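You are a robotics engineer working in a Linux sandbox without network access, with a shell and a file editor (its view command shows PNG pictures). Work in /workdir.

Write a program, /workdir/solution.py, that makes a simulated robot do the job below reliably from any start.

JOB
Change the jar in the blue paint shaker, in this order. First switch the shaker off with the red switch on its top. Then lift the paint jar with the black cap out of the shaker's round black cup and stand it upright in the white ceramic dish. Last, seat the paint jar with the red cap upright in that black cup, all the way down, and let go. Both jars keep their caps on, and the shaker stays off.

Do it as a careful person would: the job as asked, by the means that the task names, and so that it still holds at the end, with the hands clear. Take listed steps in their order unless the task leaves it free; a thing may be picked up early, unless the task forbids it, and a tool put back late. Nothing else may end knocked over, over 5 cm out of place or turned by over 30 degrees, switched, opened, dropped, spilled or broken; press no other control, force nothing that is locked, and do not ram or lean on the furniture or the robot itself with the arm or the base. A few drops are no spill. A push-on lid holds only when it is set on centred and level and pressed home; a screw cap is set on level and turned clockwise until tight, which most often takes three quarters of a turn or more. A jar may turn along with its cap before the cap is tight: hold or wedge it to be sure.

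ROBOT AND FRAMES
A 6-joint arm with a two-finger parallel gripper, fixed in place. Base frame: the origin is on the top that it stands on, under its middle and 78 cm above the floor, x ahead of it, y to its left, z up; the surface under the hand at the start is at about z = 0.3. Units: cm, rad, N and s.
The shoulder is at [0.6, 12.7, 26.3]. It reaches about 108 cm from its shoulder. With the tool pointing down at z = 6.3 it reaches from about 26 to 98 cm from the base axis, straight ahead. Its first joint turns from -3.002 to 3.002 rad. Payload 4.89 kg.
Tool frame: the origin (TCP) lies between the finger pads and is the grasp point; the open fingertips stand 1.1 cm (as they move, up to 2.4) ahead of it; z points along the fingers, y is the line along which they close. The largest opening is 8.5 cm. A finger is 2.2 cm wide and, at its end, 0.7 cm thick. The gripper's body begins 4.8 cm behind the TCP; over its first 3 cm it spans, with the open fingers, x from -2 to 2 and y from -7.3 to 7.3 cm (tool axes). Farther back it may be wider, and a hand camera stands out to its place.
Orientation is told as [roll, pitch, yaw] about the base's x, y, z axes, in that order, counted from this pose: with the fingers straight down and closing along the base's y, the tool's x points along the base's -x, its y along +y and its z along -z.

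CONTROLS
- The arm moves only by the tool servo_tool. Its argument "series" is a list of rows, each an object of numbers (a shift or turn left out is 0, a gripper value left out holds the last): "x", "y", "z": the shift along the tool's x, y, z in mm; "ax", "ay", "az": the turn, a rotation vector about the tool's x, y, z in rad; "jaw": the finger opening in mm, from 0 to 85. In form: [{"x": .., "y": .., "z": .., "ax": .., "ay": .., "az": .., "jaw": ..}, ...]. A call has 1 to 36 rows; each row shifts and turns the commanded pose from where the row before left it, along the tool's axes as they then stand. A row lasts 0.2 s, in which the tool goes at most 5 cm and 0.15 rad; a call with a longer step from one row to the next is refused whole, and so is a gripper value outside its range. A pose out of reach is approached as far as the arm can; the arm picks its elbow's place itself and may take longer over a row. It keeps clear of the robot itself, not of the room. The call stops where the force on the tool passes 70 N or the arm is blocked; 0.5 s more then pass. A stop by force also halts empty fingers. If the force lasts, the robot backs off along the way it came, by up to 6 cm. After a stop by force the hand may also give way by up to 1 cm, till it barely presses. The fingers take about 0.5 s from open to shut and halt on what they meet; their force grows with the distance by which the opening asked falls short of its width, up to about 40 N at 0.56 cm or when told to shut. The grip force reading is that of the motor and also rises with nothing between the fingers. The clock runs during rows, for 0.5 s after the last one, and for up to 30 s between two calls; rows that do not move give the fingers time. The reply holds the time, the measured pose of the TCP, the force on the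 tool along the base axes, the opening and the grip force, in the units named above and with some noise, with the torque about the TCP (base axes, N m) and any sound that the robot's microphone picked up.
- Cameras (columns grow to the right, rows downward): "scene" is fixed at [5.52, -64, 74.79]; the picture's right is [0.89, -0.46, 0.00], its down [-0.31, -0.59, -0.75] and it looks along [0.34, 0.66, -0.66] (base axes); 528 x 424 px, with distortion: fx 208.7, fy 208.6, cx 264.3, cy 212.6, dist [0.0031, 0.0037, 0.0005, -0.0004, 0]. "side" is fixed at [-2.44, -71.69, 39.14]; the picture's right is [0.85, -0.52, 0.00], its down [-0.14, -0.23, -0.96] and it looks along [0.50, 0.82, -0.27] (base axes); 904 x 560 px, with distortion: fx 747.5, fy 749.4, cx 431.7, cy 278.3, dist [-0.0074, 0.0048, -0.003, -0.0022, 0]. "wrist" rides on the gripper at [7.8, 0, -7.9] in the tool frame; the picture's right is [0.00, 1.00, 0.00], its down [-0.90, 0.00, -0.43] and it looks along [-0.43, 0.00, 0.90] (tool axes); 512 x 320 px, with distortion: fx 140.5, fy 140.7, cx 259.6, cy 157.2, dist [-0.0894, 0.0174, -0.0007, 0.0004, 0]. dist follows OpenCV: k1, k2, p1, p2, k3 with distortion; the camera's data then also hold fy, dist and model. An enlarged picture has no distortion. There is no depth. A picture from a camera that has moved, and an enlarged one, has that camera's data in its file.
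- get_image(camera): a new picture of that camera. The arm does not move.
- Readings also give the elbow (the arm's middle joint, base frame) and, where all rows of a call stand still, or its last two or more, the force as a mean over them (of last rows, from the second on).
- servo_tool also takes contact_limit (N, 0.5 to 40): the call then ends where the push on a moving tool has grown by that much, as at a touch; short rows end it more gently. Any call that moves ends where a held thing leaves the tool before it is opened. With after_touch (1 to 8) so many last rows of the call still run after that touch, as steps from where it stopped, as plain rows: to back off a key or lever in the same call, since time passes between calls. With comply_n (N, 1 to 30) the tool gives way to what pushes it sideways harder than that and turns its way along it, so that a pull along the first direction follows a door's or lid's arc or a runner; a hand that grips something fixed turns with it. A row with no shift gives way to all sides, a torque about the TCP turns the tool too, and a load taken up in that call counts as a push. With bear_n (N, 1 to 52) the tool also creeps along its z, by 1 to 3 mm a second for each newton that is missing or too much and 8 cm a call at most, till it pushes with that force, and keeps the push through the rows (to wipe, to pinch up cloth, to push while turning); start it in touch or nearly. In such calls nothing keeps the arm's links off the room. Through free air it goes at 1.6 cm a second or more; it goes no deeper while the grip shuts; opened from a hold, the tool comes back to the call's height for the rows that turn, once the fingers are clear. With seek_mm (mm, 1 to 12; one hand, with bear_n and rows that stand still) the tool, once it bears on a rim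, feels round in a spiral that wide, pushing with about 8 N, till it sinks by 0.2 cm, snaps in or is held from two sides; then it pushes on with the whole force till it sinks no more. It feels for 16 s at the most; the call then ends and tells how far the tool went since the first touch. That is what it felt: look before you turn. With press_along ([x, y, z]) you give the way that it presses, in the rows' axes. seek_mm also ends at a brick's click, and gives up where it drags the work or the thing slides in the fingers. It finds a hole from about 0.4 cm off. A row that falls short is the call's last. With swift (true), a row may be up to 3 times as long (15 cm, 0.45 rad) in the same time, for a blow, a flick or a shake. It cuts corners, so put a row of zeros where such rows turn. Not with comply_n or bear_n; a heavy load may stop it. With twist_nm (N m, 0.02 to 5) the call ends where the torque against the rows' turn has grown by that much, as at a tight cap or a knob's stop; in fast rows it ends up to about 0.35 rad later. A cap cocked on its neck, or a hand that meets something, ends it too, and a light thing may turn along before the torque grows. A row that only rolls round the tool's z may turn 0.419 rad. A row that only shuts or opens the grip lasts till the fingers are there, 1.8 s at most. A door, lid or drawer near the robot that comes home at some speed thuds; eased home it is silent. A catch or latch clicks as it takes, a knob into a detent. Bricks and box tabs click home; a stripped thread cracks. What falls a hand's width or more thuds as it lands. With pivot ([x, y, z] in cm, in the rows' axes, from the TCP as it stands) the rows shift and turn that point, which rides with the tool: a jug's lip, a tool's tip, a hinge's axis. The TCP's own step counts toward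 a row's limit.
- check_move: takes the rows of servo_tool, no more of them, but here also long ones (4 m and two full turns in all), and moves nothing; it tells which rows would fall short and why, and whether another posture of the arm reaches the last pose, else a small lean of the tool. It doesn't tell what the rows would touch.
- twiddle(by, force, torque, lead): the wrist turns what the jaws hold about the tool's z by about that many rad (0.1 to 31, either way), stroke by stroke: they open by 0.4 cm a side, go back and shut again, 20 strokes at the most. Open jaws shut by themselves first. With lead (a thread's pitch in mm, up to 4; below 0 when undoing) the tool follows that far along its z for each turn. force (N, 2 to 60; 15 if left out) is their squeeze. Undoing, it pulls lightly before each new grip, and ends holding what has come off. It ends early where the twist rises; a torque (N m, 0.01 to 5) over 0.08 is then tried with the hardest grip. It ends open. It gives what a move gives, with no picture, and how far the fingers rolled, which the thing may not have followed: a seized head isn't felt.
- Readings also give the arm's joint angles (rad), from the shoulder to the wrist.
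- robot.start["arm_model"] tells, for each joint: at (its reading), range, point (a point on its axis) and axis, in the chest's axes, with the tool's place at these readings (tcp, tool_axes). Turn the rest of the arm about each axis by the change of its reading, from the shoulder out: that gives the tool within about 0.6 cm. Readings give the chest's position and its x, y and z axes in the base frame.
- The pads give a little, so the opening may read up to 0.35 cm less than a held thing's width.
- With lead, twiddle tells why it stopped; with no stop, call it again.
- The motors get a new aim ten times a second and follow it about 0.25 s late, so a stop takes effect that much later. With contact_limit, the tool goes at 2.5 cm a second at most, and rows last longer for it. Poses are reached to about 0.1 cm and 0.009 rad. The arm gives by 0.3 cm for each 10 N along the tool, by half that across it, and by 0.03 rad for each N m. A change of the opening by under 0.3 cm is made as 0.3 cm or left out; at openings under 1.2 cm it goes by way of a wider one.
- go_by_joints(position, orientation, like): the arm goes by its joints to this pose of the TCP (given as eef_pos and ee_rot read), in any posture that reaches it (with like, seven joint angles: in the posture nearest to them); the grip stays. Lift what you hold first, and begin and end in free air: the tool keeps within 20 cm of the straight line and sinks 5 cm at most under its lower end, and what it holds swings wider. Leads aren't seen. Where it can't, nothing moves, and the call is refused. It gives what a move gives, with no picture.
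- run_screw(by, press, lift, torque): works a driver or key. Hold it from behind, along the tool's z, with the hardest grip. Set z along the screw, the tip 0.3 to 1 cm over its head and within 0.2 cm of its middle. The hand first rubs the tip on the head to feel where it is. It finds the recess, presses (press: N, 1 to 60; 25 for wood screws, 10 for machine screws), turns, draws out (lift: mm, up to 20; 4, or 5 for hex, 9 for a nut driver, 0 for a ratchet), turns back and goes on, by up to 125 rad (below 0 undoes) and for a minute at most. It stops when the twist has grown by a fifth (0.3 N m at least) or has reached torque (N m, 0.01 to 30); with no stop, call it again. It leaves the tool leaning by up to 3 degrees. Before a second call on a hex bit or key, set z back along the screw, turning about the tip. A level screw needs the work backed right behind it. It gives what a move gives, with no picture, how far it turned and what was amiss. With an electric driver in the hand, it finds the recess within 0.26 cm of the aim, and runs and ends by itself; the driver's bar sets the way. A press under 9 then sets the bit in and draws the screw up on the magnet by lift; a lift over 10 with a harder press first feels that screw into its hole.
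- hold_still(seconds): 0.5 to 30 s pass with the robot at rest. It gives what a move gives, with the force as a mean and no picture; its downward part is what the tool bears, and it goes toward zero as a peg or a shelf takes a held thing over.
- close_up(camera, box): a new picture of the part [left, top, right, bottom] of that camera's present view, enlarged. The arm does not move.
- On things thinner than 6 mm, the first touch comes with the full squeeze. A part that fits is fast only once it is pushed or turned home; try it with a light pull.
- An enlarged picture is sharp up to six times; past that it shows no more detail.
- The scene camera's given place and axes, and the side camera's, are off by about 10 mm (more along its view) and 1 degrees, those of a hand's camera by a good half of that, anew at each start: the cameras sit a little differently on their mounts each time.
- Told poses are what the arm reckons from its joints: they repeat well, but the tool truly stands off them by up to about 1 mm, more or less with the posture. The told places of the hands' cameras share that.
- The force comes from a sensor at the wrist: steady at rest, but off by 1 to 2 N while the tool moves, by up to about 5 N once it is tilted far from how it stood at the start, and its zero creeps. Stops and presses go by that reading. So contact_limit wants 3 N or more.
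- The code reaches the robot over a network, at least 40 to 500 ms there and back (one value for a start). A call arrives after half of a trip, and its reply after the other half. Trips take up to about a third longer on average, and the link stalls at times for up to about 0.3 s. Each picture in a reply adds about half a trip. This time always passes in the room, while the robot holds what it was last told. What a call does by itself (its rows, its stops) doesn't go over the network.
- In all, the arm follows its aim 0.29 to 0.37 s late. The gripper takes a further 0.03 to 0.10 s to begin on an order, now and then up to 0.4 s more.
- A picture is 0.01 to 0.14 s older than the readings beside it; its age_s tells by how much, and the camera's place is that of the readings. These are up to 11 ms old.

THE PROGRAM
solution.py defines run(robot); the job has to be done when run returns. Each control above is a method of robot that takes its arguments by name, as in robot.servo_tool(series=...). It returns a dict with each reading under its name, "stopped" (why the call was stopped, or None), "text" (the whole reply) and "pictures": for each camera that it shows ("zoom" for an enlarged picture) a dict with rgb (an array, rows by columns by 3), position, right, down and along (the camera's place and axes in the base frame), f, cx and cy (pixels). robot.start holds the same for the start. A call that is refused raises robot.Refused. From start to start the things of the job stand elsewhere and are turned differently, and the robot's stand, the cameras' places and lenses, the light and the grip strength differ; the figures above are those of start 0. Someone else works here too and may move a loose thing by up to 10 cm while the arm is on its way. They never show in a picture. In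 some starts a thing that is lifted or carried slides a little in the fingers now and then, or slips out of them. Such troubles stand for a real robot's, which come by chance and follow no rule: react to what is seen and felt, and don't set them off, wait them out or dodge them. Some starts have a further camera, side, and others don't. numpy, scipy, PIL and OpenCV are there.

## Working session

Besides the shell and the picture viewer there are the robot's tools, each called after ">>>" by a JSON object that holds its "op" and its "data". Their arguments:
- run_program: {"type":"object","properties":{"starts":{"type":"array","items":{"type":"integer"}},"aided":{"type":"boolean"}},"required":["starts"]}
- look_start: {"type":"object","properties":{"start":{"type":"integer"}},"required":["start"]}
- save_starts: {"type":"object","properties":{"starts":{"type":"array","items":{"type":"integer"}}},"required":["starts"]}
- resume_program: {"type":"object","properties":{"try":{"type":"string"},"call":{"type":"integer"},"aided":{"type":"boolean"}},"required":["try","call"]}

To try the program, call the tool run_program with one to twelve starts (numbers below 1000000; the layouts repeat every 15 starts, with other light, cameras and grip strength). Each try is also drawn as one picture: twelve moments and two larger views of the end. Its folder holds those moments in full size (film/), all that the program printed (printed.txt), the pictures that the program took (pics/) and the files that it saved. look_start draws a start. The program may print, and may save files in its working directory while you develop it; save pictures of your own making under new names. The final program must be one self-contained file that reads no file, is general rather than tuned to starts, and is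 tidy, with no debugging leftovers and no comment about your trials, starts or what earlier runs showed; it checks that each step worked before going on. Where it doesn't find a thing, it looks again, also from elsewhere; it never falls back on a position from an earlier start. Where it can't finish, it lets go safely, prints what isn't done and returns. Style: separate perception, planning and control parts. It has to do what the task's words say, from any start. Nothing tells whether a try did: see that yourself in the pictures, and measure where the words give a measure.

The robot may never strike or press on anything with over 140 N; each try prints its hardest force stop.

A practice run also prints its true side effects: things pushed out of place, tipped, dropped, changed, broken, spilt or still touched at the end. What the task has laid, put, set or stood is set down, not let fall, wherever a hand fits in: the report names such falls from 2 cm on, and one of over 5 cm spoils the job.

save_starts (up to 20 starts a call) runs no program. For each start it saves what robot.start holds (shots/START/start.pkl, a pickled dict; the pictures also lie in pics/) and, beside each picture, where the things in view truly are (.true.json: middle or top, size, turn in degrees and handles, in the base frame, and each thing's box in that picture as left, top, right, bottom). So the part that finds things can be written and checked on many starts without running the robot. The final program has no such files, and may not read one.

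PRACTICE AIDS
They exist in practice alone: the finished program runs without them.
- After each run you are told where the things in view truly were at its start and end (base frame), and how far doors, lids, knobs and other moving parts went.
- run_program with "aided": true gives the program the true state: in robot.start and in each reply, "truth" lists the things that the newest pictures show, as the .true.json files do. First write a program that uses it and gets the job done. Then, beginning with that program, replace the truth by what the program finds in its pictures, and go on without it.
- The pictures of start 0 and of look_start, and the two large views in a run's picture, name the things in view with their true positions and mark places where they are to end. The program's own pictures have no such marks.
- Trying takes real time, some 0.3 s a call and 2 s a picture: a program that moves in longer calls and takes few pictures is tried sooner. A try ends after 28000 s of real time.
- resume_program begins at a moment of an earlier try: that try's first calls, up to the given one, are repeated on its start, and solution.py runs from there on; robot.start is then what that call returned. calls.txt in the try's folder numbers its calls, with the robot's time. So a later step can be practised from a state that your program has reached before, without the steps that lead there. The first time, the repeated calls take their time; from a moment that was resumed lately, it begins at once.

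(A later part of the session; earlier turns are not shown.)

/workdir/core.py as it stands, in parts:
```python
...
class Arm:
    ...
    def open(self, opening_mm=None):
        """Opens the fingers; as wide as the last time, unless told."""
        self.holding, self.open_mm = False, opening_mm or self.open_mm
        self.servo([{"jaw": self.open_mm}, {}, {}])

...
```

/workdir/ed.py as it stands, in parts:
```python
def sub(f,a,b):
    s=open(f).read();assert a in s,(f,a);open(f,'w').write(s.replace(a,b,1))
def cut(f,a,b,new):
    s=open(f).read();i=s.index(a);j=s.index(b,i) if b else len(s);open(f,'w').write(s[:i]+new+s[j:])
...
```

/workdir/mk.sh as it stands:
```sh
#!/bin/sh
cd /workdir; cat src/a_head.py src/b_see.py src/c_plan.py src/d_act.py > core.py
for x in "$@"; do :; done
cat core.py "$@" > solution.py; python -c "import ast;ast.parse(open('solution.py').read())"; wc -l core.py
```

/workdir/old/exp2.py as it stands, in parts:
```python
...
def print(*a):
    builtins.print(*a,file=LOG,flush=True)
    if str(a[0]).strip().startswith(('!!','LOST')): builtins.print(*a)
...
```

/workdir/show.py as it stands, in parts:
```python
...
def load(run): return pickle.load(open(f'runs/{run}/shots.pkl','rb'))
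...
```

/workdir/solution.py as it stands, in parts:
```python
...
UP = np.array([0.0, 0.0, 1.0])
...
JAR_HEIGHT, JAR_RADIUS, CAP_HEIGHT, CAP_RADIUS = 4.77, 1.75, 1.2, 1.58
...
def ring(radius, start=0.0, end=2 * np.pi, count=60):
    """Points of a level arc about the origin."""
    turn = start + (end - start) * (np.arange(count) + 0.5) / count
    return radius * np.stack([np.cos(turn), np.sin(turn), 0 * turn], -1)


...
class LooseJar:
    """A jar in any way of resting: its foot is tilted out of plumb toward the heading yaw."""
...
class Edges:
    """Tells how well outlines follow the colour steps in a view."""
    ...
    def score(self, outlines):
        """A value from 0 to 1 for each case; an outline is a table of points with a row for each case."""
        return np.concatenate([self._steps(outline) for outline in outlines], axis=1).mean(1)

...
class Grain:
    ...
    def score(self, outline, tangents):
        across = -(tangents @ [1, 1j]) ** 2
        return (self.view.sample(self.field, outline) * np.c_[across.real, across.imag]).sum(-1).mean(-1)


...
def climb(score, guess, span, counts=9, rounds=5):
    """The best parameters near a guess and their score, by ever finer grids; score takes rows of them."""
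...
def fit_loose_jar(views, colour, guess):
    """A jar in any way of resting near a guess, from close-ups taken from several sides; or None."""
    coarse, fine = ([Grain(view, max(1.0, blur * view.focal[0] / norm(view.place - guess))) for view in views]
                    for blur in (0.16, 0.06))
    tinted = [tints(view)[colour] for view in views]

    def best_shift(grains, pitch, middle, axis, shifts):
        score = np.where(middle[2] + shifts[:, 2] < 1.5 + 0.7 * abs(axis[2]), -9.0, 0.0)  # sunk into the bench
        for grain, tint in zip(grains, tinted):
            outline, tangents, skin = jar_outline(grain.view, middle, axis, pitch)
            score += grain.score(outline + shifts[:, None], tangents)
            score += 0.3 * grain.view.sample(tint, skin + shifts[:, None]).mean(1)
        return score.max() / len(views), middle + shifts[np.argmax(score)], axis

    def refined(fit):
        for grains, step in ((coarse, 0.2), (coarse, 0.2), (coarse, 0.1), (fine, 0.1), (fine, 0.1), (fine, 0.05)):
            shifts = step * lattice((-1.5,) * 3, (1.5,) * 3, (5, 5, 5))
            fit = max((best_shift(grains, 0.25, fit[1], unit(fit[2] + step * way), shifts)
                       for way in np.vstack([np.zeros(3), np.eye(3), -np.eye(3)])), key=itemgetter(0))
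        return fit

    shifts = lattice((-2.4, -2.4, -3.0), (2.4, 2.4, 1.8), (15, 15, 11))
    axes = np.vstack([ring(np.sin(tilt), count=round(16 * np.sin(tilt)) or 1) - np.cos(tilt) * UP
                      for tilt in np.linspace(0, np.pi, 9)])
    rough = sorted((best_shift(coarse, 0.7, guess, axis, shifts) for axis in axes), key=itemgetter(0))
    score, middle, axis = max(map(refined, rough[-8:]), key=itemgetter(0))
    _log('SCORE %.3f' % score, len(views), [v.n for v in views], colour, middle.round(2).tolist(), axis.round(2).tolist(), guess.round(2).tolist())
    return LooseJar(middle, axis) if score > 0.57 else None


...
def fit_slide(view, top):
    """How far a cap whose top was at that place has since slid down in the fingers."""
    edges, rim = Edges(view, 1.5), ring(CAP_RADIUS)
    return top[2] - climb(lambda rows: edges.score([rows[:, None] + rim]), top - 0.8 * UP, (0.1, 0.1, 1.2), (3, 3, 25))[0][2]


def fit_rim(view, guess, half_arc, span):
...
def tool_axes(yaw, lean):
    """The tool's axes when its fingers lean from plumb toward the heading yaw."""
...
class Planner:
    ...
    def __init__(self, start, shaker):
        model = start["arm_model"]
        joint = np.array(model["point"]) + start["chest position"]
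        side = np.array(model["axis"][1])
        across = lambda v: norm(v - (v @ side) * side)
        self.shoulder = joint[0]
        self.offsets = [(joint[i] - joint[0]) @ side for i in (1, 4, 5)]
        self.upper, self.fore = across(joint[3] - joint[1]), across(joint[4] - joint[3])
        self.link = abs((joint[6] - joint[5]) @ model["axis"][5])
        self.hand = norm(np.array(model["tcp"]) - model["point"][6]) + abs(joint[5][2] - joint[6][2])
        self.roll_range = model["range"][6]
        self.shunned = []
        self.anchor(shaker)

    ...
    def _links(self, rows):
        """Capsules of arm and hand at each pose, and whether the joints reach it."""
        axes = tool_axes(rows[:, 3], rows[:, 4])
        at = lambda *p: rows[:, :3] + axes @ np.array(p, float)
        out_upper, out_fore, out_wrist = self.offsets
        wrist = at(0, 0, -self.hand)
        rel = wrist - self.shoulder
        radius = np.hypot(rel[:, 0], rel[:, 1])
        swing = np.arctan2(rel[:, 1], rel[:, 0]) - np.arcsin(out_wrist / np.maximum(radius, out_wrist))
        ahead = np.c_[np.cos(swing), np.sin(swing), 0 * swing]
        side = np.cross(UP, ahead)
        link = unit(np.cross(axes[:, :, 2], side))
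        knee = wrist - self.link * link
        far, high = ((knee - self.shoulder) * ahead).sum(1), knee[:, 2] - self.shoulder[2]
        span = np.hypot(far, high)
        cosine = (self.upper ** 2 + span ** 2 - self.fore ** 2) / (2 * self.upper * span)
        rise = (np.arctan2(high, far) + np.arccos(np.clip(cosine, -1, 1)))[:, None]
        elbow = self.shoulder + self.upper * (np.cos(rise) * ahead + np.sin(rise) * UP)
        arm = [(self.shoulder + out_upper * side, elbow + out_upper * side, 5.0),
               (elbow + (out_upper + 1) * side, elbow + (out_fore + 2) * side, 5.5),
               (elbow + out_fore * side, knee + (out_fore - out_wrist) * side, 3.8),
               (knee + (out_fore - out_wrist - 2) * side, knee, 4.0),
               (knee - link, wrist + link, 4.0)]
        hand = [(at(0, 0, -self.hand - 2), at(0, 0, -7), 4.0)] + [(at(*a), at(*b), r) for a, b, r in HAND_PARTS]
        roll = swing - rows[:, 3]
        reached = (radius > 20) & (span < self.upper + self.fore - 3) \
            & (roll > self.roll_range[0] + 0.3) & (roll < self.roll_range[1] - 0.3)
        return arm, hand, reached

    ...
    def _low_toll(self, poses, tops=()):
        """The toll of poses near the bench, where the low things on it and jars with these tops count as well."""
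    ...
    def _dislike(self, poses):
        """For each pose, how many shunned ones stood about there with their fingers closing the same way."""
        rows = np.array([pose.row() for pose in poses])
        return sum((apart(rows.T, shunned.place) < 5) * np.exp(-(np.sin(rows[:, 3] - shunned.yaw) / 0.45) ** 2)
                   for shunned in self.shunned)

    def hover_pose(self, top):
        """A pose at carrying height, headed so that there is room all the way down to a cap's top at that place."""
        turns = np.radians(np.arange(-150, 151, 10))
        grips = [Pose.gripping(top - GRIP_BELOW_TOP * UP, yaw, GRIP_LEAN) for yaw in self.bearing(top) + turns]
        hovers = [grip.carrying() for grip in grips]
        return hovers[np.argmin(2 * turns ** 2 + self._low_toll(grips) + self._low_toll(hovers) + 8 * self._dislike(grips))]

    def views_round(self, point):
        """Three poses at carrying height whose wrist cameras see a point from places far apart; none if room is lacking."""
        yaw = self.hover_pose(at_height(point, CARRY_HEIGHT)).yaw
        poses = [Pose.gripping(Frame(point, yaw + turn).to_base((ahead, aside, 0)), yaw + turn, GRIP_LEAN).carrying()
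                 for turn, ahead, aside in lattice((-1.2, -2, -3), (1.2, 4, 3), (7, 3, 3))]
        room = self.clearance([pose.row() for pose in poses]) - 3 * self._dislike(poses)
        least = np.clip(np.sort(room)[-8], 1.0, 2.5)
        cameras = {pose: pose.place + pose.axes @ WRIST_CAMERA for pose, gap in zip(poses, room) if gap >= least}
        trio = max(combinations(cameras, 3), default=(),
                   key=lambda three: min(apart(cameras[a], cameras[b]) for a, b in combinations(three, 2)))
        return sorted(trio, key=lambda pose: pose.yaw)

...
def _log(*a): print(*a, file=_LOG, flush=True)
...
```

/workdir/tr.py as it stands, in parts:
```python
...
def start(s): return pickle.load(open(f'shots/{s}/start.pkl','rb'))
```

```bash
cd /workdir; cat src/d_act.py; cat src/z_dev.py src/z_drop.py; cat lsum.sh
```

```text
# ---------------------------------------------------------------- control

class Arm:
    """Moves the hand, and notices where a move falls short or a jar leaves the fingers."""

    def __init__(self, robot):
        self.robot, self.reading = robot, robot.start
        self.holding = self.wary = False
        self.open_mm = JAW_OPEN_MM

    @property
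    def axes(self):
        return Rotation.from_euler("xyz", self.reading["ee_rot"]).as_matrix() @ np.diag([-1.0, 1.0, -1.0])

    @property
    def pose(self):
        _, y, z = self.axes.T
        joints = self.reading["joint angles"]
        wound = joints[0] - joints[-1]
        yaw = wound + wrapped(np.arctan2(-y[0], y[1]) - wound)
        return Pose(self.reading["eef_pos"], yaw, np.arctan2(z[0] * np.cos(yaw) + z[1] * np.sin(yaw), -z[2]))

    def in_base(self, point):
        return self.reading["eef_pos"] + self.axes @ point

    def in_tool(self, point):
        return (point - self.reading["eef_pos"]) @ self.axes

    def servo(self, rows, **options):
        self.reading = self.robot.servo_tool(series=rows, **options)
        self._check_hold()
        return self.reading["stopped"]

    def wait(self, seconds):
        self.reading = self.robot.hold_still(seconds=seconds)
        self._check_hold()

    def _check_hold(self):
        if self.holding and self.reading["opening"] < 2.5:
            self.holding = False
            raise Trouble("the jar slipped out of the fingers")

    def _rows(self, poses, speed, eased):
        """Servo rows along the poses at a speed in cm/s."""
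        path = np.array([pose.row() for pose in [self.pose] + poses])
        legs = np.diff(path, axis=0)
        needs = np.maximum(norm(legs[:, :3], axis=1) / (0.2 * speed), norm(legs[:, 3:], axis=1) / 0.12)
        run = np.r_[0, np.cumsum(needs + 1e-9)]
        pace = np.ones(int(run[-1]) + 1)
        if eased and len(pace) > 2:
            pace = np.r_[1 / 3, 2 / 3, pace[2:], 2 / 3, 1 / 3]
        stations = np.array([np.interp(np.cumsum(pace) / pace.sum() * run[-1], run, column) for column in path.T]).T
        rows, place, axes = [], path[0, :3], self.axes
        for station in stations:
            next_axes = tool_axes(*station[3:])
            step = np.r_[10 * (station[:3] - place) @ axes, Rotation.from_matrix(axes.T @ next_axes).as_rotvec()]
            rows.append(dict(zip(("x", "y", "z", "ax", "ay", "az"), map(float, step))))
            place, axes = station[:3], next_axes
        return rows

    def _run(self, rows, **options):
        """Runs rows, as many to a call as it takes; tells whether one was stopped."""
        return any(self.servo(rows[i:i + 36], **options) for i in range(0, len(rows), 36))

    def _check_arrival(self, pose):
        miss = self.pose.row() - pose.row()
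        if norm(miss[:3]) > 0.8 or norm(miss[3:]) > 0.08:
            raise Trouble("the arm did not get to its aim")

    def move(self, poses, speed=12.0, tight=False):
        """Goes through free air; at a feeling pace where room is tight, or once something has been in the way."""
        start, wary = self.pose, self.wary or tight
        rows = self._rows(poses, 2.5 if wary else speed, eased=not wary)
        if self._run(rows, **({"contact_limit": 10} if wary else {})):
            self.wary, here = True, self.pose
            passed = int(np.argmin([norm(pose.place - here.place) for pose in poses]))
            self._run(self._rows(([start] + poses)[passed::-1][:3], 4.0, eased=True))
            raise Trouble("the arm was stopped on its way")
        self._check_arrival(poses[-1])

    def feel(self, poses, force, speed):
        """Goes slowly along poses; tells whether it touched something before the last."""
        touched = self._run(self._rows(poses, speed, eased=False), contact_limit=force)
        if not touched:
            self._check_arrival(poses[-1])
        return touched

    def creep(self, *poses):
        """Goes slowly among things, none of which it should touch."""
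        if self.feel(list(poses), 8, speed=2.5):
            raise Trouble("the hand met something")

    def rise_to(self, z):
        """Goes straight up until the grip point is at least this high."""
        missing = z - self.in_base(GRIP_POINT)[2]
        if missing > 0.3:
            self.move([self.pose.shifted(missing * UP)], speed=6)

    def open(self, opening_mm=None):
        """Opens the fingers; as wide as the last time, unless told."""
        self.holding, self.open_mm = False, opening_mm or self.open_mm
        self.servo([{"jaw": self.open_mm}, {}, {}])

    def shut(self):
        self.servo([{"jaw": 0}, {}, {}])

    def grip_jar(self):
        self.shut()
        if not 2.9 < self.reading["opening"] < (3.8 if self.open_mm == JAW_OPEN_MM else JAR_HEIGHT + 0.4):
            raise Trouble("the fingers did not close on the jar")
        self.holding = True

    def seek_down(self):
        """Bears lightly downward and feels round for the hole under what it holds."""
        self.servo([{}, {}], bear_n=8, seek_mm=5, press_along=[float(part) for part in -UP @ self.axes])


class Job:
    """The steps of the job; each looks before it acts and checks what it did."""

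    def __init__(self, robot):
        self.start, self.arm = robot.start, Arm(robot)
        self.eyes = Eyes(robot, self.arm)
        self.planner = None
        self.finders = {"shaker": self.eyes.shakers, "dish": self.eyes.dishes,
                        "black jar": partial(self.eyes.jars, "black"), "red jar": partial(self.eyes.jars, "red")}
        self.seen, self.left_at = {}, {}
        self.carried = self.taken_at = None

    # Getting about and finding things.

    def travel(self, pose):
        self.arm.rise_to(CARRY_HEIGHT - 1.5)
        route = self.planner.route(self.arm.pose, pose)
        self.arm.move(route, tight=self.planner.is_tight(route))

    def first_sight_of_shaker(self):
        """The shaker's frame as all cameras see it from the start; the hand turns if none does."""
        for turn in (0.0, 0.5, -1.0):
            if turn:
                here = self.arm.pose
                self.arm.creep(Pose(here.place, here.yaw + turn, here.lean))
            sights = [sight for camera in self.eyes.cameras for sight in islice(self.eyes.weighed_shakers(camera), 1)]
            if sights:
                frames, weights = zip(*sights)
                best = frames[np.argmax(weights)]
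                offsets = np.array([[*(frame.origin - best.origin), wrapped(frame.yaw - best.yaw)] for frame in frames])
                mean = np.average(offsets, axis=0, weights=weights * (abs(offsets) < [8, 8, 1, 0.2]).all(1))
                return Frame(best.origin + mean[:3], best.yaw + mean[3])
        raise Trouble("the shaker is not to be seen")

    def calibrate(self):
        """Finds how the wrist camera sits, by viewing a spot of the open bench from several sides."""
        for poses in self.planner.lookouts():
            self.travel(Pose(poses[0].place, self.arm.pose.yaw, self.arm.pose.lean))
            spot, pictures = at_height(poses[0].place, 0.2), []
            for pose in poses:
                self.arm.move([pose])
                self.arm.wait(0.5)
                pictures.append(self.eyes.enlarged(spot, pose.place[2] / 2 + 4))
            mount = fit_mount(pictures, spot)
            if mount is not None:
                self.eyes.mounts["wrist"] = mount
                return
        raise Trouble("the wrist camera could not be calibrated")

    def pose_over(self, name, thing):
        foot = {"shaker": CUP_FLOOR, "dish": 0.0}.get(name, -JAR_HEIGHT)
        return self.planner.hover_pose(thing.origin + (foot + JAR_HEIGHT) * UP)

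    def sightings(self, name):
        """Looks for a thing with every camera, first from here and then from other poses."""
        for pose in [None] + [pose for poses in self.planner.lookouts() for pose in poses[::2]]:
            if pose is not None:
                self.travel(pose)
            for camera in self.eyes.cameras:
                yield from (thing for thing in self.finders[name](camera)
                            if self.planner.has_room(self.pose_over(name, thing)))
        raise Trouble(f"the {name} is not to be seen")

    def approach(self, name, pose_at=None):
        """Goes over a thing, following it if it has been moved, and gives it as seen from there."""
        pose_at = pose_at or partial(self.pose_over, name)
        sightings, hint, missed = self.sightings(name), self.seen[name], []
        for _ in range(12):
            while (hint is None or not self.planner.has_room(pose_at(hint))
                   or sum(apart(hint.origin, place) < 4 for place in missed) > 1):
                hint = next(sightings)
            self.seen[name] = hint
            self.travel(pose_at(hint))
            thing = next(self.finders[name]("wrist", hint), None)
            if thing is not None and apart(thing.origin, hint.origin) < 2:
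                self.seen[name] = thing
                return thing
            if thing is None:
                missed.append(hint.origin)
                self.planner.shun(self.arm.pose)
            hint = thing
        raise Trouble(f"the {name} is not where it was seen")

    def cup(self):
        middle = self.eyes.cup(self.seen["shaker"])
        if middle is None:
            raise Trouble("the cup is not to be seen")
        return middle

    # Handling a jar.

    def leave(self, colour, top):
        """Notes where a jar is to be looked for next."""
        self.seen[f"{colour} jar"], self.left_at[colour] = Frame(top), top

    def lift(self, colour):
        self.arm.grip_jar()
        self.carried, self.taken_at = colour, self.arm.pose
        self.arm.creep(self.arm.pose.shifted(2.6 * UP))
        self.arm.rise_to(CARRY_HEIGHT)

    def views_from(self, poses, take):
        views = []
        for pose in poses:
            self.travel(pose)
            views.append(take())
        return views

    def find_loose(self, colour):
        """Searches round the place where a jar was left, and tells from several sides how it rests; or gives None."""
        last, cup, tried = self.left_at[colour], self.planner.shaker.origin, []
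        for lookout in filter(None, [self.planner.views_round(last)] + self.planner.lookouts()):
            for spot in shared_blobs(self.views_from(lookout, self.eyes.look), colour, last):
                poses = self.planner.views_round(spot)
                if not poses or any(apart(spot, place) < 2.5 for place in tried):
                    continue
                tried.append(spot)
                jar = fit_loose_jar(self.views_from(poses, partial(self.eyes.close_up, spot, 6)), colour, spot)
                # The empty cup looks like a jar, but like one that is sunk into its wall.
                if jar and (apart(jar.middle, cup) > 3 or jar.middle[2] > CUP_RIM - 0.1 + 0.9 * np.sin(jar.tilt)):
                    self.leave(colour, jar.middle + JAR_HEIGHT / 2 * UP)
                    return jar
        return None

    def stand_up(self, colour, jar):
        """Takes a toppled jar to the clear mat, and there turns it upright if the grip allows."""
        dish, other = (self.seen[name].origin for name in ("dish", "red jar" if colour == "black" else "black jar"))
        grip, opening, to_foot = self.planner.toppled_grip(jar, dish, other)
        stand = self.planner.laying_pose(grip.lean, jar.tilt, to_foot, dish, other)
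        self.travel(grip.carrying())
        self.arm.open(opening)
        self.arm.creep(grip)
        self.lift(colour)
        try:
            self.travel(stand.carrying())
            if not self.arm.feel([stand.shifted(-UP)], 4, speed=1.2):
                raise Trouble("there is nothing under the jar")
        except Trouble:
            self.put_back()
            raise
        self.let_go()

    def set_right(self, colour):
        """Sees to it that a jar which was dropped, or could not be taken, is upright."""
        for _ in range(5):
            jar = self.find_loose(colour)
            if jar is None or jar.tilt < 0.35:
                return
            self.stand_up(colour, jar)
        raise Trouble(f"the {colour} jar does not stay upright")

    def pick_up(self, colour):
        """Finds a jar, takes it by its cap and lifts it to carrying height."""
        if colour in self.left_at:
            self.set_right(colour)
        top = self.approach(f"{colour} jar").origin
        self.left_at.setdefault(colour, top)
        self.arm.open(JAW_OPEN_MM)
        yaw = self.arm.pose.yaw
        self.arm.creep(*[Pose.gripping(at_height(top, z), yaw, GRIP_LEAN) for z in (CARRY_HEIGHT, top[2] + 2.6)])
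        top = self.eyes.cap(colour, top)
        if top is None:
            raise Trouble(f"the {colour} cap is not under the hand")
        self.arm.creep(*[Pose.gripping(top + z * UP, yaw, GRIP_LEAN) for z in (2.0, -GRIP_BELOW_TOP)])
        between = self.eyes.cap(colour, top)
        if between is None or apart(between, top) > 0.7:
            raise Trouble(f"the {colour} cap is not between the fingers")
        self.lift(colour)

    def held_foot(self):
        """Where the held jar's foot is, after leaning the hand to set right a jar that has tipped."""
        for _ in range(3):
            grip, here = self.arm.in_base(GRIP_POINT), self.arm.pose
            held = self.eyes.held_jar(self.carried)
            if held is None:
                raise Trouble(f"the {self.carried} jar is not seen in the fingers")
            foot, axis = held
            tipped = axis @ [np.cos(here.yaw), np.sin(here.yaw), 0]
            if abs(tipped) < 0.12:
                return foot
            self.arm.creep(Pose.gripping(grip, here.yaw, np.clip(here.lean + tipped, -0.4, 0.8)))
        raise Trouble(f"the {self.carried} jar hangs askew in the fingers")

    def bring_foot(self, aim):
        """Brings the held jar's foot to a point; it rises before it goes sideways, and sinks after."""
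        here, shift = self.arm.pose, aim - self.held_foot()
        self.arm.creep(here.shifted(at_height(shift, 0) if shift[2] < 0 else shift[2] * UP), here.shifted(shift))

    def lower_onto(self, floor, foot):
        """Lowers the held jar, whose foot is at that point, until it touches; gives its foot's place then."""
        before = self.arm.pose
        if not self.arm.feel([before.shifted((floor - 0.8 - foot[2]) * UP)], 5, speed=1.2):
            raise Trouble("there is nothing under the jar")
        foot = foot + self.arm.pose.place - before.place
        if foot[2] > floor + 0.6:
            foot = foot - self.eyes.slide(foot + JAR_HEIGHT * UP) * UP
        return foot

    def let_go(self):
        self.leave(self.carried, self.arm.in_base(GRIP_POINT) + GRIP_BELOW_TOP * UP)
        self.carried = None
        self.arm.open()
        self.arm.creep(self.arm.pose.shifted(2.6 * UP))

    def set_in_dish(self):
        dish = self.approach("dish").origin
        self.bring_foot(at_height(dish, DISH_RIM + 1.0))
        if fit_rim(self.eyes.close_up(dish, 9), dish, 1.5, 0.6) is None:
            raise Trouble("the dish is not under the jar")
        if self.lower_onto(DISH_FLOOR, self.held_foot())[2] > DISH_FLOOR + 1.0:
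            raise Trouble("the jar did not come to rest on the dish's floor")
        self.let_go()

    def set_in_cup(self):
        self.approach("shaker")
        self.bring_foot(self.cup() + 0.9 * UP)
        for _ in range(3):
            foot = self.held_foot()
            miss = at_height(self.cup() - foot, 0)
            if norm(miss) < 0.08:
                break
            self.arm.creep(self.arm.pose.shifted(miss))
            foot = foot + miss
        foot = self.lower_onto(CUP_FLOOR, foot)
        if foot[2] > CUP_FLOOR + 0.6:
            before = self.arm.pose
            self.arm.seek_down()
            if self.lower_onto(CUP_FLOOR, foot + self.arm.pose.place - before.place)[2] > CUP_FLOOR + 0.6:
                raise Trouble("the jar does not go down into the cup")
        self.let_go()

    def check_stands(self, colour, floor, leeway):
        """Makes sure that a jar stands upright under the hand, with its foot near that point."""
        top = self.eyes.cap(colour, floor + JAR_HEIGHT * UP)
        if top is None or apart(top, floor) > leeway or abs(top[2] - JAR_HEIGHT - floor[2]) > 0.6:
            raise Trouble(f"the {colour} jar does not stand where it should")

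    def check_still(self):
        """Makes sure that the cup keeps its place over uneven spans of time."""
        cups = []
        for seconds in (0.8, 0.54, 0.61):
            self.arm.wait(seconds)
            cups.append(self.cup())
        if max(apart(a, b) for a, b in combinations(cups, 2)) > 0.15:
            raise Trouble("the shaker still runs")

    # The steps.

    def survey(self):
        if self.planner is None:
            self.seen["shaker"] = self.first_sight_of_shaker()
            self.planner = Planner(self.start, self.seen["shaker"])
        self.calibrate()
        for name in ("dish", "red jar"):
            self.seen[name] = next(self.sightings(name))

    def switch_off(self):
        shaker = self.approach("shaker", self.planner.switch_view)
        if apart(shaker.origin, self.planner.shaker.origin) < 6.5:
            self.planner.anchor(shaker)
        self.arm.shut()
        self.arm.creep(self.planner.switch_pose(shaker), self.planner.switch_pose(shaker, 9.0))
        pressed = self.arm.feel([self.planner.switch_pose(shaker, 7.0)], 8, speed=0.8)
        self.arm.move([self.planner.switch_pose(shaker)], speed=6)
        self.arm.open(JAW_OPEN_MM)
        if not pressed:
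            raise Trouble("the fingers did not meet the switch")
        self.check_still()
        self.seen["black jar"] = Frame(at_height(shaker.origin, CUP_FLOOR + JAR_HEIGHT))

    def move_black_jar(self):
        if self.carried is None:
            self.pick_up("black")
        self.set_in_dish()
        self.check_stands("black", self.approach("dish").origin, 1.2)

    def seat_red_jar(self):
        if self.carried is None:
            self.pick_up("red")
        self.set_in_cup()
        self.check_stands("red", at_height(self.cup(), CUP_FLOOR), 0.6)

    def leave_it_off(self):
        try:
            self.check_still()
        except Trouble:
            self.switch_off()
        self.arm.rise_to(CARRY_HEIGHT)

    # After a trouble.

    def back_off(self):
        """Notes where a jar was lost, and draws the hand up out of the way."""
        if self.carried is not None and not self.arm.holding:
            self.leave(self.carried, at_height(self.arm.in_base(GRIP_POINT), JAR_HEIGHT))
            self.carried = None
            self.arm.wait(2.0)
        elif self.planner is not None:
            self.planner.shun(self.arm.pose)
        if not self.arm.holding:
            self.arm.open()
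        self.arm.rise_to(CARRY_HEIGHT)

    def put_back(self):
        """Sets a jar that is still held down where it was taken, or else under the hand, and lets go."""
        if not self.arm.holding:
            return
        with suppress(Trouble):
            self.travel(self.taken_at.carrying())
        with suppress(Trouble):
            here = self.arm.pose
            self.arm.feel([Pose(at_height(here.place, 2.4), here.yaw, here.lean)], 5, speed=1.2)
        self.let_go()

    def attempt(self, name, step, times=7):
        """Tries a step until it works; tells whether it did."""
        for _ in range(times):
            try:
                step()
                return True
            except (Trouble, self.arm.robot.Refused) as trouble:
                print(f"Trying to {name}: {trouble}.")
                with suppress(Trouble):
                    self.back_off()
        return False


def run(robot):
    job = Job(robot)
    steps = [("find the way about the bench", job.survey), ("switch the shaker off", job.switch_off),
             ("stand the black jar in the dish", job.move_black_jar), ("seat the red jar in the cup", job.seat_red_jar),
             ("leave the shaker off", job.leave_it_off)]
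    while steps and job.attempt(*steps[0]):
        steps.pop(0)
    if steps:
        job.attempt("let go safely", job.put_back, times=2)
        print("Not done: " + "; ".join(name for name, _ in steps) + ".")
    else:
        print("Done.")


# ---- development only: logging
import pickle as _pk, traceback as _tb, functools as _ft
_LOG = open('log.txt', 'w'); _SHOTS = []
def _fmt(x):
    if isinstance(x, Frame): return 'F(%.2f %.2f %.1f°)' % (*x.origin[:2], np.degrees(x.yaw))
    if isinstance(x, Pose): return 'P(%.2f %.2f %.2f y%.2f l%.2f)' % tuple(x.row())
    if isinstance(x, View): return 'V%d' % getattr(x, 'n', -1)
    if isinstance(x, np.ndarray): return np.array2string(x, precision=2, suppress_small=True, separator=' ').replace('\n', '') if x.size < 19 else 'arr'
    if isinstance(x, (tuple, list)): return '(' + ', '.join(map(_fmt, x[-4:])) + ')'
    if isinstance(x, (float, np.floating)): return '%.3g' % x
    if isinstance(x, (str, int, bool, np.bool_)) or x is None: return str(x)
    return '.'
def _log(*a): print(*a, file=_LOG, flush=True)
def _trace(f, name):
    @_ft.wraps(f)
    def g(*a, **k):
        r = f(*a, **k); _log('   ', name, *map(_fmt, a), '->', _fmt(r)); return r
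    return g
def _enter(f, name):
    @_ft.wraps(f)
    def g(*a, **k):
        _log('#', name, *map(_fmt, a[1:])); return f(*a, **k)
    return g
for _n in [n for n in list(globals()) if n.startswith('fit_')] + ['blobs', 'circles']: globals()[_n] = _trace(globals()[_n], _n)
for _n, _f in list(vars(Job).items()):
    if callable(_f) and not _n.startswith('_') and not isinstance(_f, staticmethod) and _n not in ('over_switch',): setattr(Job, _n, _enter(_f, _n))
_vi = View.__init__
def _vinit(self, picture, *a):
    _vi(self, picture, *a); self.n = picture.get('n', -1)
View.__init__ = _vinit
class _Proxy:
    def __init__(s, r): s.r = r; s.start = r.start; s.Refused = r.Refused; s.n = 0; s.last = r.start
    def __getattr__(s, name):
        def call(**k):
            if name == 'servo_tool' and '_meddle' in globals(): _meddle(s, k)
            r = getattr(s.r, name)(**k); s.n += 1
            if name in ('get_image', 'close_up'):
                p = list(r['pictures'].values())[0]; p['n'] = len(_SHOTS)
                _SHOTS.append(dict(tag=str(p['n']), cam=k['camera'], pic=dict(p, rgb=cv2.imencode('.png', p['rgb'])[1]), truth=r.get('truth'), read={a: b for a, b in s.last.items() if a not in ('pictures', 'arm_model', 'truth')}))
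            else:
                s.last = r
                _log('  [%d]' % s.n, name[:5], len(k.get('series', '')), k.get('contact_limit', ''), 't', r['time'], r['eef_pos'], 'F', r['wrist_force'], 'op', r['opening'], r['grasp_force'], (r['stopped'] or '')[:90], r.get('heard', ''), r['text'][:600] if 'seek_mm' in k else '')
            return r
        return call
_run = run
def run(robot):
    try: _run(_Proxy(robot))
    finally: _pk.dump(_SHOTS, open('shots.pkl', 'wb'))
_ti = Trouble.__init__
def _tinit(s, m): _ti(s, m); _log('!! TROUBLE', m)
Trouble.__init__ = _tinit
_fm = fit_mount
def fit_mount(*a):
    m = _fm(*a)
    if m is not None: _log('MOUNT', m.round(5).tolist())
    return m


# ---- development only: lets each jar fall once on its way, to practise the recovery
_pu, _count, _rng = Job.pick_up, {}, []
def _pick(self, colour):
    _pu(self, colour)
    if not _rng: _rng.append(np.random.default_rng(int(abs(self.start['pictures']['scene']['position'][0]) * 1000)))
    rng = _rng[0]
    _count[colour] = _count.get(colour, 0) + 1
    if _count[colour] > 1: return
    name = 'dish' if colour == 'black' else 'shaker'
    route = self.planner.route(self.arm.pose, self.pose_over(name, self.seen[name]))
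    k = int(len(route) * rng.uniform(0, 0.9 if colour == 'black' else 0.75)) + 1
    lean = rng.uniform(-0.5, 0.6)
    route = [Pose(p.place + 0.5 * UP, p.yaw, p.lean + (lean - p.lean) * (i + 1) / k) for i, p in enumerate(route[:k])]
    rows = self.arm._rows(route, 12, eased=True)
    rows[max(len(rows) - 4, 0)]['jaw'] = 40
    self.arm.holding = False
    self.arm._run(rows)
    self.arm.holding = True
    _log('DROPPED', colour, 'lean', lean, self.planner.shaker.from_base(self.arm.pose.place).round(1))
    self.arm.servo([{'jaw': 0}, {}, {}])
Job.pick_up = _pick
_fl = Job.find_loose
def _find(self, colour):
    try:
        jar = _fl(self, colour)
        if jar is None: _log('FOUND none')
        else: _log('FOUND', colour, jar.middle.round(2), 'tilt %.0f yaw %.0f' % (np.degrees(jar.tilt), np.degrees(jar.yaw)))
        return jar
    finally:
        for cam in ('wrist', 'scene'):
            self.arm.robot.get_image(camera=cam)
            T = {t['name']: t for t in _SHOTS[-1]['truth'] or []}
            if colour + ' paint jar' in T and colour + ' paint jar cap' in T:
                j, c = T[colour + ' paint jar'], T[colour + ' paint jar cap']
                d = np.array(j['centre']) - c['centre']
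                _log('TRUTH', colour, j['centre'], 'tilt', j.get('tilt'), 'yaw %.0f' % np.degrees(np.arctan2(d[1], d[0])), 'local', self.planner.shaker.from_base(np.array(j['centre'])).round(1)); break
Job.find_loose = _find
shared_blobs = _trace(shared_blobs, 'shared_blobs')
Planner.toppled_grip = _trace(Planner.toppled_grip, 'toppled_grip')
for r in "$@"; do echo $r; grep "TRUTH\|DROPPED\|FOUND\|TROUBLE\|toppled_grip\|^SCORE.* [23] \[" runs/$r/log.txt | cut -c1-150; done
```

```bash
cd /workdir; sh lsum.sh 020_start57 020_start62 020_start66; ls runs/020_start57; cat runs/020_start57/printed.txt | head -40
```

```text
020_start57
DROPPED black lean -0.10973970325658416 [-71.1  -7.4  15. ]
!! TROUBLE the jar slipped out of the fingers
SCORE 0.762 3 [36, 37, 38] black [35.44, -26.55, 1.87] [0.21, -0.97, -0.09] [35.17, -27.16, 1.8]
FOUND black [ 35.44 -26.55   1.87] tilt 85 yaw -78
TRUTH black [35.4, -26.6, 1.8] tilt 90 yaw -78 local [-63.9  -6.8   1.8]
    toppled_grip . . [ 20.65 -31.41   0.4 ] [ 53.6  -15.95   5.42] -> (P(35.00 -24.53 3.19 y-1.33 l0.24), 54, 4.17)
SCORE 0.828 3 [43, 44, 45] black [50.7, -24.85, 2.6] [0.0, 0.05, -1.0] [50.47, -25.0, 1.8]
FOUND black [ 50.7  -24.85   2.6 ] tilt 3 yaw 90
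TRUTH black [50.6, -24.8, 2.5] tilt 0 yaw 0 local [-51.9 -16.2   2.5]
DROPPED red lean 0.1615839706021398 [-31.7 -14.1  15.4]
!! TROUBLE the jar slipped out of the fingers
SCORE 0.866 3 [66, 67, 68] red [59.42, -13.59, 2.63] [-0.0, -0.04, -1.0] [59.15, -13.36, 4.6]
FOUND red [ 59.42 -13.59   2.63] tilt 2 yaw -90
TRUTH red [59.3, -13.4, 2.5] tilt 0 yaw 0 local [-37.7 -14.3   2.5]
020_start62
DROPPED black lean 0.28477649328780175 [-53.8   7.7  15.7]
!! TROUBLE the jar slipped out of the fingers
SCORE 0.793 3 [25, 26, 27] black [50.49, -21.81, 2.98] [-0.0, -0.65, -0.76] [50.64, -20.45, 3.2]
FOUND black [ 50.49 -21.81   2.98] tilt 41 yaw -90
TRUTH black [50.3, -21.8, 2.8] tilt 39 yaw -95 local [-48.4   7.3   2.8]
    toppled_grip . . [54.03  3.26  0.4 ] [ 31.29 -27.04   5.25] -> (P(50.48 -20.23 5.46 y-1.56 l0.36), 54, 4.17)
SCORE 0.836 3 [32, 33, 34] black [26.98, -18.36, 2.71] [0.04, 0.0, -1.0] [27.08, -18.71, 4.6]
FOUND black [ 26.98 -18.36   2.71] tilt 2 yaw 2
TRUTH black [26.8, -18.3, 2.5] tilt 0 yaw 0 local [-51.8 -16.2   2.5]
DROPPED red lean -0.29834799597690786 [-18.8  -5.4  15.3]
!! TROUBLE the jar slipped out of the fingers
SCORE 0.767 3 [53, 54, 55] red [31.97, -42.11, 2.24] [0.83, -0.55, -0.0] [30.74, -41.5, 3.2]
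FOUND red [ 31.97 -42.11   2.24] tilt 90 yaw -33
TRUTH red [31.9, -42.1, 2.1] tilt 90 yaw -35 local [-28.1 -11.1   2.1]
    toppled_grip . . [54.15  3.45  0.4 ] [53.79  3.55  5.26] -> (P(30.48 -41.12 3.44 y-0.52 l0.00), 54, 4.17)
SCORE 0.855 3 [60, 61, 62] red [27.42, -19.25, 2.64] [0.01, -0.0, -1.0] [27.39, -19.59, 4.6]
FOUND red [ 27.42 -19.25   2.64] tilt 1 yaw -16
TRUTH red [27.3, -19.2, 2.5] tilt 0 yaw 0 local [-50.9 -15.7   2.5]
!! TROUBLE the hand met something
020_start66
DROPPED black lean 0.21635627614205888 [-3.4 -6.3 15.3]
!! TROUBLE the jar slipped out of the fingers
SCORE 0.749 3 [25, 26, 27] black [77.67, 12.62, 1.9] [-0.59, -0.8, -0.05] [78.73, 13.68, 1.8]
FOUND black [77.67 12.62  1.9 ] tilt 87 yaw -126
TRUTH black [77.5, 12.6, 1.8] tilt 90 yaw -127 local [-6.4 -8.8  1.8]
    toppled_grip . . [ 23.2  -29.07   0.4 ] [ 53.59 -15.88   5.31] -> (P(77.51 12.23 3.12 y1.17 l0.36), 54, None)
SCORE 0.820 3 [32, 33, 34] black [50.42, -24.85, 2.16] [-0.95, 0.3, 0.05] [52.17, -25.2, 1.8]
FOUND black [ 50.42 -24.85   2.16] tilt 93 yaw 162
TRUTH black [50.3, -24.7, 2.0] tilt 91 yaw 162 local [-52.  -15.9   2. ]
    toppled_grip . . [ 23.2  -29.07   0.4 ] [ 53.59 -15.88   5.31] -> (P(52.53 -25.47 3.19 y-3.31 l0.36), 54, 4.17)
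!! TROUBLE the jar slipped out of the fingers
SCORE 0.793 3 [39, 40, 41] black [45.8, -28.34, 1.83] [0.81, 0.58, -0.1] [45.04, -28.88, 3.2]
FOUND black [ 45.8  -28.34   1.83] tilt 84 yaw 35
TRUTH black [45.9, -28.3, 1.8] tilt 90 yaw 35 local [-57.7 -15.4   1.8]
    toppled_grip . . [ 23.2  -29.07   0.4 ] [ 53.59 -15.88   5.31] -> (P(44.00 -29.60 3.13 y0.58 l0.36), 54, 4.17)
SCORE 0.847 3 [46, 47, 48] black [50.65, -24.82, 2.68] [0.02, -0.0, -1.0] [50.76, -25.08, 1.8]
FOUND black [ 50.65 -24.82   2.68] tilt 1 yaw -3
TRUTH black [50.6, -24.8, 2.5] tilt 0 yaw 0 local [-51.9 -16.2   2.5]
DROPPED red lean 0.1478757683578289 [-25.8 -14.5  15.3]
!! TROUBLE the jar slipped out of the fingers
SCORE 0.832 3 [67, 68, 69] red [62.36, -12.61, 2.27] [0.59, 0.81, -0.0] [61.42, -13.38, 1.8]
FOUND red [ 62.36 -12.61   2.27] tilt 90 yaw 54
TRUTH red [62.4, -12.5, 2.1] tilt 90 yaw 53 local [-34.9 -15.8   2.1]
    toppled_grip . . [ 23.   -28.97   0.4 ] [ 23.37 -28.77   5.25] -> (P(61.03 -14.37 3.40 y0.88 l0.36), 54, 4.17)
SCORE 0.864 3 [74, 75, 76] red [47.63, -22.05, 2.7] [-0.0, 0.01, -1.0] [47.74, -21.78, 4.6]
FOUND red [ 47.63 -22.05   2.7 ] tilt 0 yaw 90
TRUTH red [47.5, -22.0, 2.5] tilt 0 yaw 0 local [-52.1 -12.    2.5]
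calls.txt
film
film.png
log.txt
pics
printed.txt
shots.pkl
solution.py
Trying to stand the black jar in the dish: the jar slipped out of the fingers.
Trying to seat the red jar in the cup: the jar slipped out of the fingers.
Done.
```

```bash
cd /workdir; cat ed.py; python -c "import pyflakes" ; awk 'length>120{print FILENAME": "FNR": "length}' src/[a-d]_*.py; python - <<'E'
import ast,re
src=open('core.py').read()
t=ast.parse(src)
names=set()
for n in ast.walk(t):
    if isinstance(n,(ast.FunctionDef,ast.ClassDef)): names.add(n.name)
    if isinstance(n,ast.Name) and isinstance(n.ctx,ast.Store): names.add(n.id)
    if isinstance(n,ast.Attribute) and isinstance(n.ctx,ast.Store): names.add(n.attr)
    if isinstance(n,ast.arg): names.add(n.arg)
    if isinstance(n,ast.alias): names.add(n.asname or n.name)
for n in sorted(names):
    if len(re.findall(r'\b'+re.escape(n)+r'\b',src))<2: print('once',n)
E
```

```text
def sub(f,a,b):
    s=open(f).read();assert a in s,(f,a);open(f,'w').write(s.replace(a,b,1))
def cut(f,a,b,new):
    s=open(f).read();i=s.index(a);j=s.index(b,i) if b else len(s);open(f,'w').write(s[:i]+new+s[j:])
H,S,P,A=('/workdir/src/%s.py'%n for n in('a_head','b_see','c_plan','d_act'))
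src/b_see.py: 321: 147
src/b_see.py: 348: 125
src/c_plan.py: 175: 124
src/c_plan.py: 178: 124Traceback (most recent call last):
  File "<string>", line 1, in <module>
    import pyflakes
ModuleNotFoundError: No module named 'pyflakes'
```

```bash
cd /workdir; grep -n -B14 -A25 "TROUBLE the hand met" runs/020_start62/log.txt | cut -c1-190
```

```text
296-# pose_over red jar F(27.42 -19.25 0.0°)
297-# pose_over red jar F(27.42 -19.25 0.0°)
298-# travel P(27.70 -19.16 14.86 y-2.83 l0.25)
299-  [168] servo 36  t 315.8 [27.8, -19.09, 14.82] F [0.5, -0.2, 0.3] op 5.48 0.0   
300-  [169] servo 1  t 316.7 [27.67, -19.12, 14.81] F [0.1, -0.5, -0.1] op 5.48 0.0   
301-    fit_cap V64 red [ 27.42 -19.25   5.02] 1 1.2 -> [ 27.41 -19.17   5.19]
302-  [171] servo 3  t 318.2 [27.68, -19.13, 14.81] F [0.1, -0.7, -0.2] op 5.48 0.2   
303-  [172] servo 12 8 t 321.3 [27.7, -19.08, 9.02] F [0.4, -0.6, -0.3] op 5.44 0.1   
304-    fit_cap V65 red [ 27.41 -19.17   5.19] 1 1.2 -> [ 27.47 -19.15   5.18]
305-  [174] servo 7 8 t 323.6 [27.72, -19.1, 5.61] F [0.2, -0.8, -0.2] op 5.44 0.1   
306-    fit_cap V66 red [ 27.47 -19.15   5.18] 1 1.2 -> [ 27.42 -19.19   5.08]
307-# lift red
308-  [176] servo 3  t 326.1 [27.75, -19.09, 5.63] F [0.6, -1.6, -0.5] op 3.24 20.6   
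309-  [177] servo 6 8 t 326.9 [27.74, -19.06, 5.63] F [0.5, -0.6, 0.1] op 3.24 20.6 stopped in row 1: the force on the tool changed by as much as was asked; the commanded pos  
310:!! TROUBLE the hand met something
311-# back_off
312-  [178] servo 10  t 330.5 [27.66, -19.17, 14.93] F [0.5, -0.2, -1.0] op 3.24 21.3   
313-# seat_red_jar
314-# set_in_cup
315-# approach shaker
316-# sightings shaker
317-# pose_over shaker F(42.98 -70.16 -90.1°)
318-# pose_over shaker F(42.98 -70.16 -90.1°)
319-# travel P(42.89 -69.88 14.86 y-1.26 l0.25)
320-  [179] servo 25  t 336.4 [43.03, -69.71, 15.06] F [-0.2, -0.3, -0.5] op 3.24 20.7   
321-    blobs V67 arr 5.5 [ 42.98 -70.16   4.  ] 22 -> [[ 42.98 -67.41   4.  ]]
322-    fit_shaker V68 [ 42.98 -67.41   4.  ] (-2.57, -0.572) -> (F(43.00 -70.28 -90.1°), 0.526)
323-# cup
324-    fit_cup V69 [ 43.   -70.28   7.7 ] -> [ 43.33 -69.97   7.7 ]
325-# bring_foot [ 43.33 -69.97   8.6 ]
326-# held_foot
327-    fit_held_jar V70 [ 43.12 -70.    14.7 ] [0.95 0.31 0.  ] -> ([ 43.22 -70.26  14.47], [ 0.   -0.01  1.  ])
328-  [184] servo 3 8 t 338.9 [43.19, -69.51, 14.01] F [-0.1, -0.3, -0.5] op 3.24 20.8   
329-# held_foot
330-    fit_held_jar V71 [ 43.28 -69.8   13.65] [0.95 0.31 0.  ] -> ([ 43.34 -70.05  13.34], [-0.    0.02  1.  ])
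331-# cup
332-    fit_cup V72 [ 43.   -70.28   7.7 ] -> [ 43.31 -69.96   7.7 ]
333-  [187] servo 1 8 t 340.6 [43.11, -69.32, 13.98] F [-0.5, -0.5, -0.6] op 3.24 20.5   
334-# held_foot
335-    fit_held_jar V73 [ 43.21 -69.61  13.62] [0.95 0.31 0.  ] -> ([ 43.34 -69.9   13.33], [ 0.   -0.01  1.  ])
```

```bash
cd /workdir; cp -r src src_020; python - <<'E'
from ed import *
cut(S,"    _log('SCORE","    return LooseJar(middle, axis)","")
sub(S,"""    edges, rim = Edges(view, 1.5), ring(CAP_RADIUS)
    return top[2] - climb(lambda rows: edges.score([rows[:, None] + rim]), top - 0.8 * UP, (0.1, 0.1, 1.2), (3, 3, 25))[0][2]
""","""    edges, rim = Edges(view, 1.5), ring(CAP_RADIUS)
    now = climb(lambda rows: edges.score([rows[:, None] + rim]), top - 0.8 * UP, (0.1, 0.1, 1.2), (3, 3, 25))[0]
    return top[2] - now[2]
""")
sub(P,"""        return hovers[np.argmin(2 * turns ** 2 + self._low_toll(grips) + self._low_toll(hovers) + 8 * self._dislike(grips))]
""","""        cost = 2 * turns ** 2 + self._low_toll(grips) + self._low_toll(hovers) + 8 * self._dislike(grips)
        return hovers[np.argmin(cost)]
""")
sub(P,'''"""Three poses at carrying height whose wrist cameras see a point from places far apart; none if room is lacking."""''','''"""Three poses at carrying height that view a point from places far apart; none if room is lacking."""''')
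sub(P,"""        across = lambda v: norm(v - (v @ side) * side)
""","")
sub(P,"""        self.upper, self.fore = across(joint[3] - joint[1]), across(joint[4] - joint[3])
""","""        self.upper, self.fore = (norm(np.cross(joint[j] - joint[i], side)) for i, j in ((1, 3), (3, 4)))
""")
sub(P,"""        axes = tool_axes(rows[:, 3], rows[:, 4])
        at = lambda *p: rows[:, :3] + axes @ np.array(p, float)
""","""        def at(*point):
            return rows[:, :3] + axes @ np.array(point, float)

        axes = tool_axes(rows[:, 3], rows[:, 4])
""")
E
./mk.sh; grep -n "_log\|truth\|open(\|print(" solution.py; awk 'length>120{print FNR": "length}' solution.py; python - <<'E'
import pickle,numpy as np
st=pickle.load(open('/workdir/shots/0/start.pkl','rb'))
print(np.linalg.norm(st['arm_model']['axis'][1]))
E
```

```text
1335 core.py
978:    def open(self, opening_mm=None):
1127:        self.arm.open(opening)
1154:        self.arm.open(JAW_OPEN_MM)
1198:        self.arm.open()
1261:        self.arm.open(JAW_OPEN_MM)
1297:            self.arm.open()
1318:                print(f"Trying to {name}: {trouble}.")
1333:        print("Not done: " + "; ".join(name for name, _ in steps) + ".")
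1335:        print("Done.")
0.9999914249632343
```

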